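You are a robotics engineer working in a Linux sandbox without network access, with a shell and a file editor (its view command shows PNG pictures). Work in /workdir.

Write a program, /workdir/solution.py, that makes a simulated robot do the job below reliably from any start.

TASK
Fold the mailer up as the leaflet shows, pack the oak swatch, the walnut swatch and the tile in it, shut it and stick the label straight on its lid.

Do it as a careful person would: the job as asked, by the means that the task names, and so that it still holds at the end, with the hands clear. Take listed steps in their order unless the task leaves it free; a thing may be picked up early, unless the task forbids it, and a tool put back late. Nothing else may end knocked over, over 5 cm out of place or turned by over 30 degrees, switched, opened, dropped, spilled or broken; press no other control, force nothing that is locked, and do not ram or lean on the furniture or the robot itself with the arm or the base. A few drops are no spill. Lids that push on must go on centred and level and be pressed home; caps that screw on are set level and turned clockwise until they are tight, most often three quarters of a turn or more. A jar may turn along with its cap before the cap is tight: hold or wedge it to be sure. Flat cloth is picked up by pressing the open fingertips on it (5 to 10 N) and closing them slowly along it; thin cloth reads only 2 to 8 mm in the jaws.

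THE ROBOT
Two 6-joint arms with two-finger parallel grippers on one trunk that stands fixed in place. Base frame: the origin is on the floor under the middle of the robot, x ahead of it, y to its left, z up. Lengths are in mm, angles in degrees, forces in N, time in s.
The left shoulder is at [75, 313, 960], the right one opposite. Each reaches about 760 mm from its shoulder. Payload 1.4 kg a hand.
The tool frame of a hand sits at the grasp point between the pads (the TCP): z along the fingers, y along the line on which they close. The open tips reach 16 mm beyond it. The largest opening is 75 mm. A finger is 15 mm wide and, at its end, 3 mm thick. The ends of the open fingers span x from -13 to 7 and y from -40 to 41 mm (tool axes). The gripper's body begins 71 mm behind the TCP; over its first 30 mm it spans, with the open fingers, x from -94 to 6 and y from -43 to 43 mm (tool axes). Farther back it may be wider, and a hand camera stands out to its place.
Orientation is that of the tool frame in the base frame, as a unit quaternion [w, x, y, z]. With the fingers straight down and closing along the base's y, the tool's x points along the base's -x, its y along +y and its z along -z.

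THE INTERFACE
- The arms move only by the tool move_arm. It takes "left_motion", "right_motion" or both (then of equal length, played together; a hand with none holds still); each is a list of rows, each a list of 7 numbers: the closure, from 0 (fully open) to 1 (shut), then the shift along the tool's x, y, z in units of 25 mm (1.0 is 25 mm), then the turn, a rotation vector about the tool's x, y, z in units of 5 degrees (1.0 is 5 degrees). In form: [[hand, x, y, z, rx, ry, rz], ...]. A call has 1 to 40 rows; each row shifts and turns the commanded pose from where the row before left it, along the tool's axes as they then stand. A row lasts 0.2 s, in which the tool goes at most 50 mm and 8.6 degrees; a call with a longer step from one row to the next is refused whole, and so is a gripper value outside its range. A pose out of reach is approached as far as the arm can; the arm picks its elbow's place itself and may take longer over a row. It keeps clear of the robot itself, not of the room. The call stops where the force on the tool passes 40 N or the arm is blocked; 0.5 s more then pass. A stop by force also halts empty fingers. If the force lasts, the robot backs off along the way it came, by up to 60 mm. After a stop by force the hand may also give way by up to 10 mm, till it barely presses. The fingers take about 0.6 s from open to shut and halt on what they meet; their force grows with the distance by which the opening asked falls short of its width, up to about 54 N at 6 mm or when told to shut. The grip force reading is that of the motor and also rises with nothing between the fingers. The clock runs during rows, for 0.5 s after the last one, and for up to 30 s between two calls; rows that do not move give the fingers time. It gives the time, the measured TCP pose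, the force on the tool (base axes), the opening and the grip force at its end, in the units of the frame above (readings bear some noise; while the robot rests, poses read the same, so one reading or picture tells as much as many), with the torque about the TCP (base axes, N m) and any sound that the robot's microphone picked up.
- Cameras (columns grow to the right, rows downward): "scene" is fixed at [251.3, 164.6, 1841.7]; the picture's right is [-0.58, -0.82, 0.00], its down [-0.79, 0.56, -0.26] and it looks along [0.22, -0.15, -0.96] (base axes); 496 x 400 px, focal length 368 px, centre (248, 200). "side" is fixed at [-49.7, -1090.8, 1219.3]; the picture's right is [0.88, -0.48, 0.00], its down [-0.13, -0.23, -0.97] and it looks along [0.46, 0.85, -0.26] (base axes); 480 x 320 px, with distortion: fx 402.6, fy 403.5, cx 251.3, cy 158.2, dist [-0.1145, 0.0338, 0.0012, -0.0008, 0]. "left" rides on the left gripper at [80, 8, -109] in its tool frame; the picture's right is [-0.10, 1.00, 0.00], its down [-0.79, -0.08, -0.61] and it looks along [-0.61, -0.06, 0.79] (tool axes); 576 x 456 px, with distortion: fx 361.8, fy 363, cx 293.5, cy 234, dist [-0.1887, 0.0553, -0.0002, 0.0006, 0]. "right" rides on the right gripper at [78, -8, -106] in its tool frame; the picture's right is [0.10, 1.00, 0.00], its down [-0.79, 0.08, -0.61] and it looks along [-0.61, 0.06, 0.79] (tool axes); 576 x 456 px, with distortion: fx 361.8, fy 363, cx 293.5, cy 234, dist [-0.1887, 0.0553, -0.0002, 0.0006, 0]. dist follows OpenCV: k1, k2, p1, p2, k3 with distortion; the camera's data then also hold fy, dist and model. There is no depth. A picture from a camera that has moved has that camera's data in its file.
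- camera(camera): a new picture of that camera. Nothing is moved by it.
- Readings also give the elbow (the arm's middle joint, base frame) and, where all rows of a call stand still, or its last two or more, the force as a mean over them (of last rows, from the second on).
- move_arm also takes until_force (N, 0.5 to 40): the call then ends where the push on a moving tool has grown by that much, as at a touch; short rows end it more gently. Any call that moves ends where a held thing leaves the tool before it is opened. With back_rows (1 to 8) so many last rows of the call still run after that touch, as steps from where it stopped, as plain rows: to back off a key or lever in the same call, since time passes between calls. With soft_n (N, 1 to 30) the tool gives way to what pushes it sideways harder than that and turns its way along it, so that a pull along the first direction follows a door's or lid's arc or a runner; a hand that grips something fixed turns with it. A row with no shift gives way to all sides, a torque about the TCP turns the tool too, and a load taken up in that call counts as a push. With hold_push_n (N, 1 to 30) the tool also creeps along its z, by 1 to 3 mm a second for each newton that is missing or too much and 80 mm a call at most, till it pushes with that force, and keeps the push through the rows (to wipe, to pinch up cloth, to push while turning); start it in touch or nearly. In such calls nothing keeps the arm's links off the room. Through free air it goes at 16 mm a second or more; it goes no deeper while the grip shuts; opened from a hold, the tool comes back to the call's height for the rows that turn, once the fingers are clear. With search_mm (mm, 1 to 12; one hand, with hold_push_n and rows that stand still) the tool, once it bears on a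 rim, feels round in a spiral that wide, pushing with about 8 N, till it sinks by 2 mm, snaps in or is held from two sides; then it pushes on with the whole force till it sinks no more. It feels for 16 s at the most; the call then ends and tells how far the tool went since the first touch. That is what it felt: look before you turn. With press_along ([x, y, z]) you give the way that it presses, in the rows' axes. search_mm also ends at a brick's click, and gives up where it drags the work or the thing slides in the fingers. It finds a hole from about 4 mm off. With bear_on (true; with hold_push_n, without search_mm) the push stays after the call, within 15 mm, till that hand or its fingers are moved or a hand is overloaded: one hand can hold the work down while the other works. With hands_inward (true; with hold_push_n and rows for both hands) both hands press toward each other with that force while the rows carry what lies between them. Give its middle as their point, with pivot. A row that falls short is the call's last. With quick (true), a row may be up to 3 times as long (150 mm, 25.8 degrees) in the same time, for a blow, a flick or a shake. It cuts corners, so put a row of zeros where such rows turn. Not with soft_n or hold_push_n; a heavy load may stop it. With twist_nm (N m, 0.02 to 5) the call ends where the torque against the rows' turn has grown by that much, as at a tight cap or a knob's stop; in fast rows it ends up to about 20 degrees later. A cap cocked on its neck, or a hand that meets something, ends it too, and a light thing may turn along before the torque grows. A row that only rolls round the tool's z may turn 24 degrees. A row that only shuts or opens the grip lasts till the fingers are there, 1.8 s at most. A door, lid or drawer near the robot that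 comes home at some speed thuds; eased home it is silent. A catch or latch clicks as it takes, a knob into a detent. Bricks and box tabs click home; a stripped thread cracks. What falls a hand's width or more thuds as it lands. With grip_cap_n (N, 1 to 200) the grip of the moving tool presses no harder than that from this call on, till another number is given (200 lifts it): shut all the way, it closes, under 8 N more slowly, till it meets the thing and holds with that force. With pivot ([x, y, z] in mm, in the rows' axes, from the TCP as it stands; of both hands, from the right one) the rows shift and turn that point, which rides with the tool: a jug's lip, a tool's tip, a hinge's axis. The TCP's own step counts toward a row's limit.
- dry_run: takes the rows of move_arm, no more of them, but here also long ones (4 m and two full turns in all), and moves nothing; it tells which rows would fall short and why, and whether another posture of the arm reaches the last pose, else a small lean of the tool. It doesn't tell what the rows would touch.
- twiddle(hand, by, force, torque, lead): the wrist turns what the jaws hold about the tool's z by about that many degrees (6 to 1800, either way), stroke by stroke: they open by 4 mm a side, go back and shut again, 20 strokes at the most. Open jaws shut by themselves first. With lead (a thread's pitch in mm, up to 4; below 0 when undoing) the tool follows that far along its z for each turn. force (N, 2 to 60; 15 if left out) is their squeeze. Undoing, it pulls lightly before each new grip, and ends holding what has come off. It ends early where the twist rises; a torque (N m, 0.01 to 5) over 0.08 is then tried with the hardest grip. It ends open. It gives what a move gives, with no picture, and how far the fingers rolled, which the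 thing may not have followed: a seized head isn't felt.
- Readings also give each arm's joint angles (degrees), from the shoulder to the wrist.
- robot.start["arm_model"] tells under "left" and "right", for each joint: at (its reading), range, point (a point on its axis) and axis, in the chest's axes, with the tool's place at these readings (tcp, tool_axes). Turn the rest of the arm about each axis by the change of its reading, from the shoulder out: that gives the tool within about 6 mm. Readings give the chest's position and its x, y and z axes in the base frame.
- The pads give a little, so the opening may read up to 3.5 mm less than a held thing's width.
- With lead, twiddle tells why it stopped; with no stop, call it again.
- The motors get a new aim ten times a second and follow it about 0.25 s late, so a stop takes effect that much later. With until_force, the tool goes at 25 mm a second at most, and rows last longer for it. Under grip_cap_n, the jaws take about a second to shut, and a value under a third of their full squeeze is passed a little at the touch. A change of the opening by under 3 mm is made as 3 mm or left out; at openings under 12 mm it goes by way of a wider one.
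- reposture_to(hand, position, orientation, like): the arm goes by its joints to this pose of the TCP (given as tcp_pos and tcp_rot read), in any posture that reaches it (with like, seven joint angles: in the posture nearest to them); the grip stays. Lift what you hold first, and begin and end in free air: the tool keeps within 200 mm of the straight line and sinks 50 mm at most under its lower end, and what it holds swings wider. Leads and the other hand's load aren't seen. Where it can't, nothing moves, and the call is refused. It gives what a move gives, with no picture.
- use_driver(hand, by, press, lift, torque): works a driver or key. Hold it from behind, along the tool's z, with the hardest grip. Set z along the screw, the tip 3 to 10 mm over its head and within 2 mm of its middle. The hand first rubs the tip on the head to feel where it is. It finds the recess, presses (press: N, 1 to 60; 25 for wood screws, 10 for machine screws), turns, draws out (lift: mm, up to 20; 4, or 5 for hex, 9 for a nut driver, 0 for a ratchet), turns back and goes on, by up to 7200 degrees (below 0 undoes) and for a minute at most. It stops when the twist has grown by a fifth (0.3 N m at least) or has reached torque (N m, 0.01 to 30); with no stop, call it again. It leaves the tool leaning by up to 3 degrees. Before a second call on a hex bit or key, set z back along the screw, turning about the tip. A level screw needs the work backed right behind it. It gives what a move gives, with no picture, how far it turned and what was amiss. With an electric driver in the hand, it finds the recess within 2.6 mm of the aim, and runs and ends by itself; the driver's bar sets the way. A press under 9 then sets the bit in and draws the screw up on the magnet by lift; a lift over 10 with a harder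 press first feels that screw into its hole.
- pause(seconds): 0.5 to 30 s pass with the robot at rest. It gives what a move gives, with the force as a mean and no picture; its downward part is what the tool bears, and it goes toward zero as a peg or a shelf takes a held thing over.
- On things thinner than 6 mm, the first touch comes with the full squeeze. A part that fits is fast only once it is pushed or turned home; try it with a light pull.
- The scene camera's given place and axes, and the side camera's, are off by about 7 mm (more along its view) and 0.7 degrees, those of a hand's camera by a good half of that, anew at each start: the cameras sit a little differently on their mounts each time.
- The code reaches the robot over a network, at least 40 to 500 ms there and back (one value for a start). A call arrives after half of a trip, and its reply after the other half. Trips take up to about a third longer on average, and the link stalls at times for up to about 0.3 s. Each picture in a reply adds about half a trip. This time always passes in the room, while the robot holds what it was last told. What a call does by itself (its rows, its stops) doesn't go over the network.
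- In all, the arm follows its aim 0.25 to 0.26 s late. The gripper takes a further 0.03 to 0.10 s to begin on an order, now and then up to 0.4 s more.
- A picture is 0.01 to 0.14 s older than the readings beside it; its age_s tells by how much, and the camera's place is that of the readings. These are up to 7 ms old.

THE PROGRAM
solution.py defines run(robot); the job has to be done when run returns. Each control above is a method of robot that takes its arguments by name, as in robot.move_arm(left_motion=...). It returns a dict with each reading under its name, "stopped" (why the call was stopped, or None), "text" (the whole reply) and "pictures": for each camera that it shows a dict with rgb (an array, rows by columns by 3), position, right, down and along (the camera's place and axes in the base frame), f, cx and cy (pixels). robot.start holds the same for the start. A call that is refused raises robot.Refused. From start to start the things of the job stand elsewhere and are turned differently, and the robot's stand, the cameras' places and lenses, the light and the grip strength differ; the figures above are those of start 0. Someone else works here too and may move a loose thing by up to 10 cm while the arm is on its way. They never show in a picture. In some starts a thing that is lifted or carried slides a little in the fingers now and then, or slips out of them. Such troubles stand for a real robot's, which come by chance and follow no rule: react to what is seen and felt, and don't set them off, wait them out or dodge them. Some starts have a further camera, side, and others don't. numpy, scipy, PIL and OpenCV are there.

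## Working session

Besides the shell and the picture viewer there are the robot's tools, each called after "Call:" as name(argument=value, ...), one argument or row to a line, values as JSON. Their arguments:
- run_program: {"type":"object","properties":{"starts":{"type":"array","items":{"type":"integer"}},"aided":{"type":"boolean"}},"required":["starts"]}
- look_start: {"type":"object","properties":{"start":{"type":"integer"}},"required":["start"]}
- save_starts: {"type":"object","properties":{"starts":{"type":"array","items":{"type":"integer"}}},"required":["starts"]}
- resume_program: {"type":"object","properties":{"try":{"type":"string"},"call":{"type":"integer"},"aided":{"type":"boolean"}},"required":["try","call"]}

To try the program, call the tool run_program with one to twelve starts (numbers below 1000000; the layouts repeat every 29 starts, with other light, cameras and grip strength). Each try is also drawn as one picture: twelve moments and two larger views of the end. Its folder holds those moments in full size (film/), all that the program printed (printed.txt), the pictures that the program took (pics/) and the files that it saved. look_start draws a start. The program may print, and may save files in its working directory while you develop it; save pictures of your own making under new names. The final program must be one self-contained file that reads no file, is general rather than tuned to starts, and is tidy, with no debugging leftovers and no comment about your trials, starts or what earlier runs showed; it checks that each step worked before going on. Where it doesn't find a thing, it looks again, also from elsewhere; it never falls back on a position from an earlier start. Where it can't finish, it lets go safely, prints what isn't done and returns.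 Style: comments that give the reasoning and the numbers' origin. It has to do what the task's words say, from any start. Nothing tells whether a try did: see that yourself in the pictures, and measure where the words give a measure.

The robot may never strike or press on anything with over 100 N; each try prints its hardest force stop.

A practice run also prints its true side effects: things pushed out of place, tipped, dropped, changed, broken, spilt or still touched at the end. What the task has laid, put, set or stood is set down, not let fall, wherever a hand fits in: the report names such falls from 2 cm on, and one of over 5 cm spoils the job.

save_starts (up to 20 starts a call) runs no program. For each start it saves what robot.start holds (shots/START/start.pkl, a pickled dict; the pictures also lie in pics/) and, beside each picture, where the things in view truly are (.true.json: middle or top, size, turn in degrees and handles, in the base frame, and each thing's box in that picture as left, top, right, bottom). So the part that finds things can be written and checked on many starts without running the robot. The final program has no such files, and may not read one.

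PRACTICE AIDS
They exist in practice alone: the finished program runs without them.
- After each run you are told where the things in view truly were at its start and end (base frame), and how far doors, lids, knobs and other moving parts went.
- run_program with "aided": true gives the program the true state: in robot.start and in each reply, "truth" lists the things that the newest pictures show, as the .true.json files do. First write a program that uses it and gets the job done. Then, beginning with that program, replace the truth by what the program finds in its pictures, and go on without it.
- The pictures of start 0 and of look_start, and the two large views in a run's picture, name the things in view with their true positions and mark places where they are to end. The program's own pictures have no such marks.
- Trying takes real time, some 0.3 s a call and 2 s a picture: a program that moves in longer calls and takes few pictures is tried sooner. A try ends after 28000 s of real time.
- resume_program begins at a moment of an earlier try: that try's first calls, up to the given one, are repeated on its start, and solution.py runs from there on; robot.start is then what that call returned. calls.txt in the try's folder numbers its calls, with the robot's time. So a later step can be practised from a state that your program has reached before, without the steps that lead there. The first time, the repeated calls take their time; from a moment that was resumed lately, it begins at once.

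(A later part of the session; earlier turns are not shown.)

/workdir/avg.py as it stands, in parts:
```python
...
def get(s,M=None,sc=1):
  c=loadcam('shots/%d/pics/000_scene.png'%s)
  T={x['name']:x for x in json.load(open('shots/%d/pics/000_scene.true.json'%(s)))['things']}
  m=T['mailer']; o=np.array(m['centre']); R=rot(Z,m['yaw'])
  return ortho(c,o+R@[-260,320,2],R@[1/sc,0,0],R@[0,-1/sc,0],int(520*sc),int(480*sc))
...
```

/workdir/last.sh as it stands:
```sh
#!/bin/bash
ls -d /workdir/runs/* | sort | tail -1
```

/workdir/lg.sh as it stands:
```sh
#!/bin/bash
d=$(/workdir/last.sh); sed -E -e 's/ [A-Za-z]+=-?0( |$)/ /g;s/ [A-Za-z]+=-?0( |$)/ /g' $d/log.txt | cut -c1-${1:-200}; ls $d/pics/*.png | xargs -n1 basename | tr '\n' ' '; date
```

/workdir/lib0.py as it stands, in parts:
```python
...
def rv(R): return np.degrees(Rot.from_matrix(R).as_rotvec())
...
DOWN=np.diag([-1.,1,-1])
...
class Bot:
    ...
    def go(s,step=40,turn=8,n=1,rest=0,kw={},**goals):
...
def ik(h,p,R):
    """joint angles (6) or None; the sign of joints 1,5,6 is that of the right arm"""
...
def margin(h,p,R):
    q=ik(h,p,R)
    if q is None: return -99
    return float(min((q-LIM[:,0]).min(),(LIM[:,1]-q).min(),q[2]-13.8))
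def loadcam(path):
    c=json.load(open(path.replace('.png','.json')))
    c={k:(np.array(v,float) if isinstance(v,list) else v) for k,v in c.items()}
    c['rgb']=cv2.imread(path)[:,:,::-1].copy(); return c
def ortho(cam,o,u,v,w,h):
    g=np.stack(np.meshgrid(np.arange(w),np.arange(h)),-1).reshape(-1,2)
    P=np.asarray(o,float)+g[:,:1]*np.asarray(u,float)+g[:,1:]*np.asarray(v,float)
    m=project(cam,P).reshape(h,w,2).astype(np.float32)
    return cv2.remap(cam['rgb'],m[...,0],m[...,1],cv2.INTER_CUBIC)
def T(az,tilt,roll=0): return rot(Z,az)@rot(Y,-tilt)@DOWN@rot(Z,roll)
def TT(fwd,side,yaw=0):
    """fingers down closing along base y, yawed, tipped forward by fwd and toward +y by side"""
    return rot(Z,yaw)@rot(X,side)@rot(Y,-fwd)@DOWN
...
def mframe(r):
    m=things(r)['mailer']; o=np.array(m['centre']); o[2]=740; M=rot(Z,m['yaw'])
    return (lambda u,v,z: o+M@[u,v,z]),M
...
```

Call:
run_program(
  starts=[0],
  aided=true,
)

```text
start 0: the program ran to its end; ended at 78 s after 37 calls; force stops 0; side effects: fs box is still touched; fs box right inner is still touched; picture: runs/011_start0/film.png
truly, at the start (base frame, mm): mailer middle [438.0, -3.0, 741.0], turned -88.0 degrees; oak swatch middle [640.0, 194.0, 748.0], turned 129.0 degrees; mailer inside top [442.0, -2.0, 743.0], turned -88.0 degrees; walnut swatch middle [683.0, 360.0, 748.0], turned 10.0 degrees; tile middle [446.0, 298.0, 748.0], turned 61.0 degrees; label middle [642.0, -330.0, 815.0], turned -105.0 degrees; mailer front wall middle [350.0, -5.0, 741.0], turned to -0.0 degrees (shut 90.0, open 0.0); mailer right front ear middle [355.0, -120.0, 741.0], turned to -0.0 degrees (shut 90.0, open 0.0); mailer left front ear middle [348.0, 110.0, 741.0], turned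 to -0.0 degrees (shut 90.0, open 0.0); mailer right outer wall middle [442.0, -127.0, 741.0], turned to -0.0 degrees (shut 90.0, open 0.0); mailer right wall top middle [443.0, -162.0, 741.0], turned to 0.0 degrees (shut 90.0, open 0.0); mailer right inner wall middle [444.0, -197.0, 741.0], turned to 0.0 degrees (shut 90.0, open 0.0); mailer left outer wall middle [434.0, 122.0, 741.0], turned to -0.0 degrees (shut 90.0, open 0.0); mailer back wall middle [526.0, 0.0, 741.0], turned to -0.0 degrees (shut 90.0, open 0.0); mailer right back ear middle [528.0, -115.0, 741.0], turned to 0.0 degrees (shut 90.0, open 0.0); mailer left wall top middle [433.0, 157.0, 741.0], turned to 0.0 degrees (shut 90.0, open 0.0)
truly, at the end (base frame, mm): mailer middle [439.0, -1.0, 741.0], turned -88.0 degrees; oak swatch middle [640.0, 194.0, 748.0], turned 129.0 degrees; mailer inside top [443.0, -1.0, 743.0], turned -88.0 degrees; walnut swatch middle [683.0, 360.0, 748.0], turned 10.0 degrees; tile middle [446.0, 298.0, 748.0], turned 61.0 degrees; label middle [642.0, -330.0, 815.0], turned -105.0 degrees; mailer right wall top middle [443.0, -100.0, 808.0], turned to -2.3 degrees (shut 90.0, open 0.0); mailer right inner wall middle [443.0, -105.0, 842.0], turned to -0.8 degrees (shut 90.0, open 0.0); mailer right outer wall middle [442.0, -97.0, 773.0], turned to 85.2 degrees (shut 90.0, open 0.0); mailer left outer wall middle [433.0, 124.0, 741.0], turned to 0.0 degrees (shut 90.0, open 0.0); mailer front wall middle [351.0, -5.0, 742.0], turned to 0.0 degrees (shut 90.0, open 0.0); mailer left front ear middle [347.0, 110.0, 742.0], turned to 0.0 degrees (shut 90.0, open 0.0); mailer back wall middle [527.0, 2.0, 741.0], turned to 0.0 degrees (shut 90.0, open 0.0); mailer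 right front ear middle [357.0, -120.0, 742.0], turned to 0.0 degrees (shut 90.0, open 0.0); mailer left wall top middle [432.0, 159.0, 742.0], turned to -0.0 degrees (shut 90.0, open 0.0); mailer left back ear middle [520.0, 117.0, 742.0], turned to 0.0 degrees (shut 90.0, open 0.0)
truly, parts that move: mailer front wall turns from 90 (shut) to 0 (open) degrees: -0 at the start, -0 to -0 on the way, 0 at the end; mailer right front ear turns from 90 (shut) to 0 (open) degrees: -0 at the start, -0 to -0 on the way, 0 at the end; mailer left front ear turns from 90 (shut) to 0 (open) degrees: -0 at the start, -0 to -0 on the way, 0 at the end; mailer right outer wall turns from 90 (shut) to 0 (open) degrees: -0 at the start, -0 to 123.7 on the way, 85.2 at the end; mailer right wall top turns from 90 (shut) to 0 (open) degrees: 0 at the start, -24.7 to 36.3 on the way, -2.3 at the end; mailer right inner wall turns from 90 (shut) to 0 (open) degrees: 0 at the start, -13.2 to 17.7 on the way, -0.8 at the end; mailer left outer wall turns from 90 (shut) to 0 (open) degrees: -0 at the start, -0 to -0 on the way, 0 at the end; mailer back wall turns from 90 (shut) to 0 (open) degrees: -0 at the start, -0 to -0 on the way, 0 at the end
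```

```bash
cd /workdir; ./lg.sh 400
```

```text
 l tip [432.8  41.  741.3] err [ 30.6 -21.   35.5] F [-0.5  0.4 12.1] op 0.0   LFe=0 RFe=0 | M [438.0, -3.0, 741.0] -88.0 0
(238, -2) r tip [ 442.9 -242.7  740.7] err [ 1.6 -1.6  2.7] F [0.7 0.7 2.2] op 75.0   LFe=0 Ri=-0 | M [438.0, -3.0, 741.0] -88.0 0
(212, -1) r tip [ 440.  -224.7  740.8] err [-0.4 -9.6  1.8] F [-2.3 -2.  -0.2] op 75.0   LFe=0 Ri=-0 | M [438.0, -3.0, 741.0] -88.0 0
(195, 40) r tip [ 439.4 -217.7  776. ] err [ -0.4 -19.6  -4. ] F [-0.5 -3.6 -0.4] op 75.0   LFe=0 Ri=8.2 Ro=7.4 Rt=8.8 | M [438.0, -3.0, 741.0] -88.0 0
(185, 48) r tip [ 439.3 -212.2  785.5] err [ -0.1 -24.2  -2.5] F [ 0.3 -4.9  0.3] op 75.0   LFe=0 Ri=12.8 Ro=7.7 Rt=13.3 | M [438.0, -2.0, 741.0] -88.0 0
(175, 50) r tip [ 438.7 -203.5  791.2] err [ -0.4 -25.4   1.2] F [-0.9 -4.4  1.9] op 75.0   LFe=0 Ri=16.9 Ro=2.1 Rt=28.2 | M [438.0, -2.0, 741.0] -88.0 0
(165, 50) r tip [ 438.7 -197.3  793.8] err [ -0.  -29.3   3.8] F [-0.7 -5.8  2.7] op 75.0   LFe=0 Ri=17.7 Rt=36.3 | M [438.0, -2.0, 741.0] -88.0 0
away r tip [ 443.1 -254.1  773.7] err [ 1.4 -1.1  3.7] F [ 0.4 -0.8  0.7] op 75.0   LFe=0 Ri=3.8 Ro=0.1 Rt=13.9 | M [438.0, -2.0, 741.0] -88.0 0
in r tip [ 444.  -210.4  745.5] err [ 4.  -7.3  1.5] F [ 1.8 -1.1  2.6] op 75.0   LFe=0 Ri=4.3 Ro=0.1 Rt=14.4 | M [438.0, -2.0, 741.0] -88.0 0
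in r tip [ 438.9 -158.   745.4] err [ 0.8 -9.9 -4.6] F [-2.7 -1.5  0.5] op 75.0   Lo=0 Ri=11 Ro=10.6 Rt=27.2 | M [438.0, -2.0, 741.0] -88.0 0
top30 r tip [ 437.9 -150.7  755.4] err [  0.2 -13.   -8.6] F [ 0.9 -2.5 -1. ] op 75.0   Lo=0 Ri=8.8 Ro=18.7 Rt=24.5 | M [438.0, -2.0, 741.0] -88.0 0
  back r tip [ 438.1 -153.1  748.5] err [ 0.2 -9.7  0.1] F [-0.8 -1.2  0.6] op 75.0   Lo=0 Ri=11.2 Ro=13 Rt=27.7 | M [438.0, -2.0, 741.0] -88.0 0
top60 r tip [ 437.6 -139.9  773.6] err [  0.5 -19.8  -8. ] F [-0.4 -4.5  0. ] op 75.0   Lo=0 Ri=2 Ro=37.2 Rt=14.3 | M [438.0, -2.0, 741.0] -88.0 0
  back r tip [ 438.1 -151.8  751.9] err [ 0.2 -8.5  3.6] F [ 0.  -1.6  2.6] op 75.0   Lo=0 Ri=10.4 Ro=16 Rt=25.8 | M [438.0, -2.0, 741.0] -88.0 0
top90 r tip [ 438.3 -125.   785.9] err [  2.1 -28.9  -2.1] F [-1.  -7.4  3.6] op 75.0   Lo=0 Ri=-2.3 Ro=54 Rt=3 | M [438.0, -2.0, 741.0] -88.0 0
  back r tip [ 439.4 -146.6  763.8] err [ 1.6 -7.   3.5] F [-0.2 -1.4  2.4] op 75.0   Lo=0 Ri=6.2 Ro=27.6 Rt=18.3 | M [438.0, -2.0, 741.0] -88.0 0
top110 r tip [439.4 -97.9 793.6] err [  3.7 -18.2   8.5] F [ 0.4 -4.3  5.5] op 75.0   LFe=0 Ri=-13.2 Ro=85.9 Rt=-24.7 | M [438.0, -1.0, 741.0] -88.0 0
  back r tip [ 441.  -133.8  780.1] err [ 3.6 -3.8  6.1] F [-0.4 -1.7  2.5] op 75.0   Lo=0 Ri=-1.2 Ro=51.1 Rt=-2.8 | M [439.0, -1.0, 741.0] -88.0 0
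top130 r tip [436.3 -75.6 780.5] err [  1.1 -10.3   3.8] F [-2.1 -3.7  2.5] op 75.0   LFe=0 Ri=-4.1 Ro=118.5 Rt=-9.3 | M [439.0, -1.0, 741.0] -88.0 0
  back r tip [ 438.5 -117.9  782.5] err [ 1.5 -1.5 -1. ] F [ 1.4  1.1 -0.9] op 75.0   LFe=0 Ri=-0.2 Ro=74.9 Rt=-1.4 | M [439.0, -1.0, 741.0] -88.0 0
top150 r tip [435.  -72.  778.3] err [  0.2 -17.4  14.3] F [-2.5 -9.   6.6] op 74.8   LFe=0 Ri=-7.1 Ro=123.7 Rt=-14.5 | M [439.0, -1.0, 741.0] -88.0 0
  back r tip [ 436.1 -100.6  783.9] err [-0.3 -0.3 -3.9] F [ 1.7  0.6 -0.5] op 75.0   LFe=0 Ri=-0.8 Ro=85.5 Rt=-2.4 | M [439.0, -1.0, 741.0] -88.0 0
B=0 Lo=0 Ri=-0.8 Ro=85.4 Rt=-2.3 | M [439.0, -1.0, 741.0] -88.0 0
B=0 Lo=0 Ri=-0.8 Ro=85.2 Rt=-2.3 | M [439.0, -1.0, 741.0] -88.0 0
000_left.png 000_right.png 000_scene.png 000_side.png 016_right.png 019_right.png 021_right.png 024_right.png 029_right.png 039_right.png 048_right.png 049_side.png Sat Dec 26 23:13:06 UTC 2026
```

```bash
cd /workdir; cat > e7.py <<'EOF'
def run(robot):
    b=Bot(robot)
    W,M=mframe(robot.start)
    rng=np.random.default_rng(1)
    b.go(left=([300,400,950],DOWN,1),right=([300,-400,950],DOWN,1))
    robot.camera(camera='scene')
    V=[]
    for h,s in (('right',1),('left',-1)):
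        n=0
        while n<14:
            p=np.array([rng.uniform(340,520),-s*rng.uniform(-60,200),rng.uniform(800,880)])
            R=TT(rng.uniform(-10,30),s*rng.uniform(-20,35),s*rng.uniform(-10,100))
            if margin(h,p,R)<8: continue
            c=p+R@[79,0,-108]; a=R@[-.45,0,.89]; hit=c+a*(742-c[2])/a[2]
            if np.linalg.norm(hit-W(0,50,0))>130 or a[2]>-.6: continue
            q0=ik(h,*b.cmd[h])
            w=rv(b.cmd[h][1].T@R)
            if min(margin(h,b.cmd[h][0]*(1-t)+p*t,b.cmd[h][1]@Rot.from_rotvec(np.radians(w)*t).as_matrix()) for t in (.2,.4,.6,.8))<3: continue
            b.go(**{h:(p,R,n%2)},rest=3); r=robot.camera(camera=h); n+=1
            V.append((h,{k:v for k,v in b.last.items() if k not in('pictures','text')},r['pictures'][h],b.cmd[h]))
        b.go(**{h:([300,-s*400,950],DOWN,1)})
    pickle.dump(V,open('views.pkl','wb'))
EOF
cat lib0.py e7.py > solution.py
python3 - <<'EOF'
from lib0 import *
ims=[]
for s in range(29):
  c=loadcam('shots/%d/pics/000_scene.png'%s)
  im=ortho(c,[1000,600,740],[0,-4,0],[-4,0,0],300,240)
  for x in (200,300,400,700,800): cv2.line(im,(0,(1000-x)//4),(15,(1000-x)//4),(255,255,0)); cv2.putText(im,str(x),(16,(1000-x)//4+4),0,.35,(255,255,0))
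  cv2.circle(im,(150,(1000-420)//4),2,(255,0,0),-1); cv2.putText(im,str(s),(270,14),0,.5,(0,255,0))
  ims.append(im)
ims+=[ims[0]*0]
cv2.imwrite('v/a.png',np.vstack([np.hstack(ims[i*5:i*5+5]) for i in range(6)])[:,:,::-1])
EOF
```

```text
(no output)
```

Call:
run_program(
  starts=[0,29,14,22],
  aided=true,
)

```text
start 0: the program ran to its end; ended at 79 s after 60 calls; force stops 0; side effects: none; picture: runs/012_start0/film.png
truly, at the start (base frame, mm): mailer middle [438.0, -3.0, 741.0], turned -88.0 degrees; oak swatch middle [640.0, 194.0, 748.0], turned 129.0 degrees; mailer inside top [442.0, -2.0, 743.0], turned -88.0 degrees; walnut swatch middle [683.0, 360.0, 748.0], turned 10.0 degrees; tile middle [446.0, 298.0, 748.0], turned 61.0 degrees; label middle [642.0, -330.0, 815.0], turned -105.0 degrees; mailer front wall middle [350.0, -5.0, 741.0], turned to -0.0 degrees (shut 90.0, open 0.0); mailer right front ear middle [355.0, -120.0, 741.0], turned to -0.0 degrees (shut 90.0, open 0.0); mailer left front ear middle [348.0, 110.0, 741.0], turned to -0.0 degrees (shut 90.0, open 0.0); mailer right outer wall middle [442.0, -127.0, 741.0], turned to -0.0 degrees (shut 90.0, open 0.0); mailer right wall top middle [443.0, -162.0, 741.0], turned to 0.0 degrees (shut 90.0, open 0.0); mailer right inner wall middle [444.0, -197.0, 741.0], turned to 0.0 degrees (shut 90.0, open 0.0); mailer left outer wall middle [434.0, 122.0, 741.0], turned to -0.0 degrees (shut 90.0, open 0.0); mailer back wall middle [526.0, 0.0, 741.0], turned to -0.0 degrees (shut 90.0, open 0.0); mailer right back ear middle [528.0, -115.0, 741.0], turned to 0.0 degrees (shut 90.0, open 0.0); mailer left wall top middle [433.0, 157.0, 741.0], turned to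 0.0 degrees (shut 90.0, open 0.0)
truly, at the end (base frame, mm): mailer middle [438.0, -3.0, 741.0], turned -88.0 degrees; oak swatch middle [640.0, 194.0, 748.0], turned 129.0 degrees; mailer inside top [442.0, -2.0, 743.0], turned -88.0 degrees; walnut swatch middle [683.0, 360.0, 748.0], turned 10.0 degrees; tile middle [446.0, 298.0, 748.0], turned 61.0 degrees; label middle [642.0, -330.0, 815.0], turned -105.0 degrees; mailer right inner wall middle [444.0, -197.0, 741.0], turned to 0.0 degrees (shut 90.0, open 0.0); mailer left inner wall middle [432.0, 192.0, 741.0], turned to 0.0 degrees (shut 90.0, open 0.0); mailer right wall top middle [443.0, -162.0, 741.0], turned to 0.0 degrees (shut 90.0, open 0.0); mailer left wall top middle [433.0, 157.0, 741.0], turned to 0.0 degrees (shut 90.0, open 0.0); mailer right front ear middle [355.0, -120.0, 741.0], turned to -0.0 degrees (shut 90.0, open 0.0); mailer left front ear middle [348.0, 110.0, 741.0], turned to -0.0 degrees (shut 90.0, open 0.0); mailer right outer wall middle [442.0, -127.0, 741.0], turned to -0.0 degrees (shut 90.0, open 0.0); mailer left outer wall middle [434.0, 122.0, 741.0], turned to -0.0 degrees (shut 90.0, open 0.0); mailer left back ear middle [521.0, 115.0, 741.0], turned to 0.0 degrees (shut 90.0, open 0.0); mailer right back ear middle [528.0, -115.0, 741.0], turned to 0.0 degrees (shut 90.0, open 0.0)
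truly, parts that move: mailer front wall turns from 90 (shut) to 0 (open) degrees: -0 at the start, -0 to -0 on the way, -0 at the end; mailer right front ear turns from 90 (shut) to 0 (open) degrees: -0 at the start, -0 to -0 on the way, -0 at the end; mailer left front ear turns from 90 (shut) to 0 (open) degrees: -0 at the start, -0 to -0 on the way, -0 at the end; mailer right outer wall turns from 90 (shut) to 0 (open) degrees: -0 at the start, -0 to -0 on the way, -0 at the end; mailer right wall top turns from 90 (shut) to 0 (open) degrees: 0 at the start, 0 to 0 on the way, 0 at the end; mailer right inner wall turns from 90 (shut) to 0 (open) degrees: 0 at the start, 0 to 0 on the way, 0 at the end; mailer left outer wall turns from 90 (shut) to 0 (open) degrees: -0 at the start, -0 to -0 on the way, -0 at the end; mailer back wall turns from 90 (shut) to 0 (open) degrees: -0 at the start, -0 to -0 on the way, -0 at the end

start 29: the program ran to its end; ended at 89 s after 60 calls; force stops 0; side effects: none; picture: runs/012_start29/film.png
truly, at the start (base frame, mm): mailer middle [438.0, -3.0, 741.0], turned -88.0 degrees; oak swatch middle [640.0, 194.0, 748.0], turned 129.0 degrees; mailer inside top [442.0, -2.0, 743.0], turned -88.0 degrees; walnut swatch middle [683.0, 360.0, 748.0], turned 10.0 degrees; tile middle [446.0, 298.0, 748.0], turned 61.0 degrees; label middle [642.0, -330.0, 815.0], turned -105.0 degrees; mailer front wall middle [350.0, -5.0, 741.0], turned to -0.0 degrees (shut 90.0, open 0.0); mailer right front ear middle [355.0, -120.0, 741.0], turned to -0.0 degrees (shut 90.0, open 0.0); mailer left front ear middle [348.0, 110.0, 741.0], turned to -0.0 degrees (shut 90.0, open 0.0); mailer left inner wall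 middle [432.0, 192.0, 741.0], turned to 0.0 degrees (shut 90.0, open 0.0); mailer left wall top middle [433.0, 157.0, 741.0], turned to 0.0 degrees (shut 90.0, open 0.0); mailer left outer wall middle [434.0, 122.0, 741.0], turned to -0.0 degrees (shut 90.0, open 0.0); mailer right outer wall middle [442.0, -127.0, 741.0], turned to -0.0 degrees (shut 90.0, open 0.0); mailer right wall top middle [443.0, -162.0, 741.0], turned to 0.0 degrees (shut 90.0, open 0.0); mailer right inner wall middle [444.0, -197.0, 741.0], turned to 0.0 degrees (shut 90.0, open 0.0); mailer left back ear middle [521.0, 115.0, 741.0], turned to 0.0 degrees (shut 90.0, open 0.0)
truly, at the end (base frame, mm): mailer middle [438.0, -3.0, 741.0], turned -88.0 degrees; oak swatch middle [640.0, 194.0, 748.0], turned 129.0 degrees; mailer inside top [442.0, -2.0, 743.0], turned -88.0 degrees; walnut swatch middle [683.0, 360.0, 748.0], turned 10.0 degrees; tile middle [446.0, 298.0, 748.0], turned 61.0 degrees; label middle [642.0, -330.0, 815.0], turned -105.0 degrees; mailer right inner wall middle [444.0, -197.0, 741.0], turned to 0.0 degrees (shut 90.0, open 0.0); mailer left inner wall middle [432.0, 192.0, 741.0], turned to 0.0 degrees (shut 90.0, open 0.0); mailer right wall top middle [443.0, -162.0, 741.0], turned to 0.0 degrees (shut 90.0, open 0.0); mailer left wall top middle [433.0, 157.0, 741.0], turned to 0.0 degrees (shut 90.0, open 0.0); mailer right front ear middle [355.0, -120.0, 741.0], turned to -0.0 degrees (shut 90.0, open 0.0); mailer left front ear middle [348.0, 110.0, 741.0], turned to -0.0 degrees (shut 90.0, open 0.0); mailer right outer wall middle [442.0, -127.0, 741.0], turned to -0.0 degrees (shut 90.0, open 0.0); mailer left outer wall middle [434.0, 122.0,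 741.0], turned to -0.0 degrees (shut 90.0, open 0.0); mailer left back ear middle [521.0, 115.0, 741.0], turned to 0.0 degrees (shut 90.0, open 0.0); mailer right back ear middle [528.0, -115.0, 741.0], turned to 0.0 degrees (shut 90.0, open 0.0)
truly, parts that move: mailer front wall turns from 90 (shut) to 0 (open) degrees: -0 at the start, -0 to -0 on the way, -0 at the end; mailer right front ear turns from 90 (shut) to 0 (open) degrees: -0 at the start, -0 to -0 on the way, -0 at the end; mailer left front ear turns from 90 (shut) to 0 (open) degrees: -0 at the start, -0 to -0 on the way, -0 at the end; mailer left inner wall turns from 90 (shut) to 0 (open) degrees: 0 at the start, 0 to 0 on the way, 0 at the end; mailer left wall top turns from 90 (shut) to 0 (open) degrees: 0 at the start, 0 to 0 on the way, 0 at the end; mailer left outer wall turns from 90 (shut) to 0 (open) degrees: -0 at the start, -0 to -0 on the way, -0 at the end; mailer right outer wall turns from 90 (shut) to 0 (open) degrees: -0 at the start, -0 to -0 on the way, -0 at the end; mailer right wall top turns from 90 (shut) to 0 (open) degrees: 0 at the start, 0 to 0 on the way, 0 at the end

start 14: the program ran to its end; ended at 79 s after 60 calls; force stops 0; side effects: none; picture: runs/012_start14/film.png
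truly, at the start (base frame, mm): mailer middle [390.0, 67.0, 741.0], turned -92.0 degrees; oak swatch middle [427.0, 479.0, 748.0], turned 147.0 degrees; mailer inside top [394.0, 67.0, 743.0], turned -92.0 degrees; walnut swatch middle [499.0, 364.0, 748.0], turned -135.0 degrees; tile middle [622.0, 300.0, 748.0], turned 101.0 degrees; label middle [560.0, -291.0, 815.0], turned -89.0 degrees; mailer right front ear middle [298.0, -44.0, 741.0], turned to -0.0 degrees (shut 90.0, open 0.0); mailer front wall middle [302.0, 71.0, 741.0], turned to -0.0 degrees (shut 90.0, open 0.0); mailer right outer wall middle [385.0, -58.0, 741.0], turned to -0.0 degrees (shut 90.0, open 0.0); mailer right wall top middle [383.0, -93.0, 741.0], turned to 0.0 degrees (shut 90.0, open 0.0); mailer right inner wall middle [382.0, -127.0, 741.0], turned to 0.0 degrees (shut 90.0, open 0.0); mailer left front ear middle [308.0, 185.0, 741.0], turned to -0.0 degrees (shut 90.0, open 0.0); mailer right back ear middle [472.0, -52.0, 741.0], turned to 0.0 degrees (shut 90.0, open 0.0); mailer back wall middle [478.0, 63.0, 741.0], turned to -0.0 degrees (shut 90.0, open 0.0); mailer left outer wall middle [395.0, 192.0, 741.0], turned to -0.0 degrees (shut 90.0, open 0.0); mailer left wall top middle [397.0, 227.0, 741.0], turned to 0.0 degrees (shut 90.0, open 0.0)
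truly, at the end (base frame, mm): mailer middle [390.0, 67.0, 741.0], turned -92.0 degrees; oak swatch middle [427.0, 479.0, 748.0], turned 147.0 degrees; mailer inside top [394.0, 67.0, 743.0], turned -92.0 degrees; walnut swatch middle [499.0, 364.0, 748.0], turned -135.0 degrees; tile middle [622.0, 300.0, 748.0], turned 101.0 degrees; label middle [560.0, -291.0, 815.0], turned -89.0 degrees; mailer left inner wall middle [398.0, 261.0, 741.0], turned to 0.0 degrees (shut 90.0, open 0.0); mailer left wall top middle [397.0, 227.0, 741.0], turned to 0.0 degrees (shut 90.0, open 0.0); mailer left front ear middle [308.0, 185.0, 741.0], turned to -0.0 degrees (shut 90.0, open 0.0); mailer left outer wall middle [395.0, 192.0, 741.0], turned to -0.0 degrees (shut 90.0, open 0.0); mailer right inner wall middle [382.0, -127.0, 741.0], turned to 0.0 degrees (shut 90.0, open 0.0); mailer left back ear middle [481.0, 178.0, 741.0], turned to 0.0 degrees (shut 90.0, open 0.0); label feeder middle [608.0, -290.0, 777.0], turned -89.0 degrees; mailer right wall top middle [383.0, -93.0, 741.0], turned to 0.0 degrees (shut 90.0, open 0.0); mailer front wall middle [302.0, 71.0, 741.0], turned to -0.0 degrees (shut 90.0, open 0.0); mailer right outer wall middle [385.0, -58.0, 741.0], turned to -0.0 degrees (shut 90.0, open 0.0)
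truly, parts that move: mailer right front ear turns from 90 (shut) to 0 (open) degrees: -0 at the start, -0 to -0 on the way, -0 at the end; mailer front wall turns from 90 (shut) to 0 (open) degrees: -0 at the start, -0 to -0 on the way, -0 at the end; mailer right outer wall turns from 90 (shut) to 0 (open) degrees: -0 at the start, -0 to -0 on the way, -0 at the end; mailer right wall top turns from 90 (shut) to 0 (open) degrees: 0 at the start, 0 to 0 on the way, 0 at the end; mailer right inner wall turns from 90 (shut) to 0 (open) degrees: 0 at the start, 0 to 0 on the way, 0 at the end; mailer left front ear turns from 90 (shut) to 0 (open) degrees: -0 at the start, -0 to -0 on the way, -0 at the end; mailer right back ear turns from 90 (shut) to 0 (open) degrees: 0 at the start, 0 to 0 on the way, 0 at the end; mailer back wall turns from 90 (shut) to 0 (open) degrees: -0 at the start, -0 to -0 on the way, -0 at the end

start 22: the program ran to its end; ended at 87 s after 60 calls; force stops 0; side effects: none; picture: runs/012_start22/film.png
truly, at the start (base frame, mm): mailer middle [446.0, 17.0, 741.0], turned -92.0 degrees; oak swatch middle [395.0, 412.0, 748.0], turned 103.0 degrees; mailer inside top [450.0, 17.0, 743.0], turned -92.0 degrees; walnut swatch middle [376.0, 301.0, 748.0], turned 10.0 degrees; tile middle [484.0, 297.0, 748.0], turned 77.0 degrees; label middle [570.0, -349.0, 815.0], turned -77.0 degrees; mailer right front ear middle [356.0, -95.0, 741.0], turned to -0.0 degrees (shut 90.0, open 0.0); mailer front wall middle [359.0, 20.0, 741.0], turned to 0.0 degrees (shut 90.0, open 0.0); mailer right outer wall middle [442.0, -107.0, 741.0], turned to -0.0 degrees (shut 90.0, open 0.0); mailer left front ear middle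 [364.0, 135.0, 741.0], turned to -0.0 degrees (shut 90.0, open 0.0); mailer right wall top middle [441.0, -142.0, 741.0], turned to 0.0 degrees (shut 90.0, open 0.0); mailer right inner wall middle [440.0, -177.0, 741.0], turned to 0.0 degrees (shut 90.0, open 0.0); mailer left inner wall middle [453.0, 211.0, 741.0], turned to 0.0 degrees (shut 90.0, open 0.0); mailer left wall top middle [452.0, 177.0, 741.0], turned to 0.0 degrees (shut 90.0, open 0.0); mailer left outer wall middle [451.0, 142.0, 741.0], turned to -0.0 degrees (shut 90.0, open 0.0); mailer right back ear middle [529.0, -100.0, 741.0], turned to 0.0 degrees (shut 90.0, open 0.0)
truly, at the end (base frame, mm): mailer middle [446.0, 17.0, 741.0], turned -92.0 degrees; oak swatch middle [395.0, 412.0, 748.0], turned 103.0 degrees; mailer inside top [450.0, 17.0, 743.0], turned -92.0 degrees; walnut swatch middle [376.0, 301.0, 748.0], turned 10.0 degrees; tile middle [484.0, 297.0, 748.0], turned 77.0 degrees; label middle [570.0, -349.0, 815.0], turned -77.0 degrees; mailer left inner wall middle [453.0, 211.0, 741.0], turned to 0.0 degrees (shut 90.0, open 0.0); mailer left wall top middle [452.0, 177.0, 741.0], turned to 0.0 degrees (shut 90.0, open 0.0); mailer left front ear middle [364.0, 135.0, 741.0], turned to -0.0 degrees (shut 90.0, open 0.0); mailer right inner wall middle [440.0, -177.0, 741.0], turned to 0.0 degrees (shut 90.0, open 0.0); mailer left outer wall middle [451.0, 142.0, 741.0], turned to -0.0 degrees (shut 90.0, open 0.0); mailer right wall top middle [441.0, -142.0, 741.0], turned to 0.0 degrees (shut 90.0, open 0.0); label feeder middle [617.0, -339.0, 777.0], turned -77.0 degrees; mailer right front ear middle [356.0, -95.0, 741.0], turned to -0.0 degrees (shut 90.0, open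 0.0); mailer right outer wall middle [442.0, -107.0, 741.0], turned to -0.0 degrees (shut 90.0, open 0.0); mailer left back ear middle [537.0, 129.0, 741.0], turned to 0.0 degrees (shut 90.0, open 0.0)
truly, parts that move: mailer right front ear turns from 90 (shut) to 0 (open) degrees: -0 at the start, -0 to -0 on the way, -0 at the end; mailer front wall turns from 90 (shut) to 0 (open) degrees: 0 at the start, 0 to 0 on the way, 0 at the end; mailer right outer wall turns from 90 (shut) to 0 (open) degrees: -0 at the start, -0 to -0 on the way, -0 at the end; mailer left front ear turns from 90 (shut) to 0 (open) degrees: -0 at the start, -0 to -0 on the way, -0 at the end; mailer right wall top turns from 90 (shut) to 0 (open) degrees: 0 at the start, 0 to 0 on the way, 0 at the end; mailer right inner wall turns from 90 (shut) to 0 (open) degrees: 0 at the start, 0 to 0 on the way, 0 at the end; mailer left inner wall turns from 90 (shut) to 0 (open) degrees: 0 at the start, 0 to 0 on the way, 0 at the end; mailer left wall top turns from 90 (shut) to 0 (open) degrees: 0 at the start, 0 to 0 on the way, 0 at the end
```

```bash
cd /workdir; ls runs; cat runs/*/log.txt | grep '!!' | tail
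```

```text
003_start0
004_start0
005_start0
006_start0
007_start0
008_start0
009_start0
010_start0
011_start0
012_start0
012_start14
012_start22
012_start29
```

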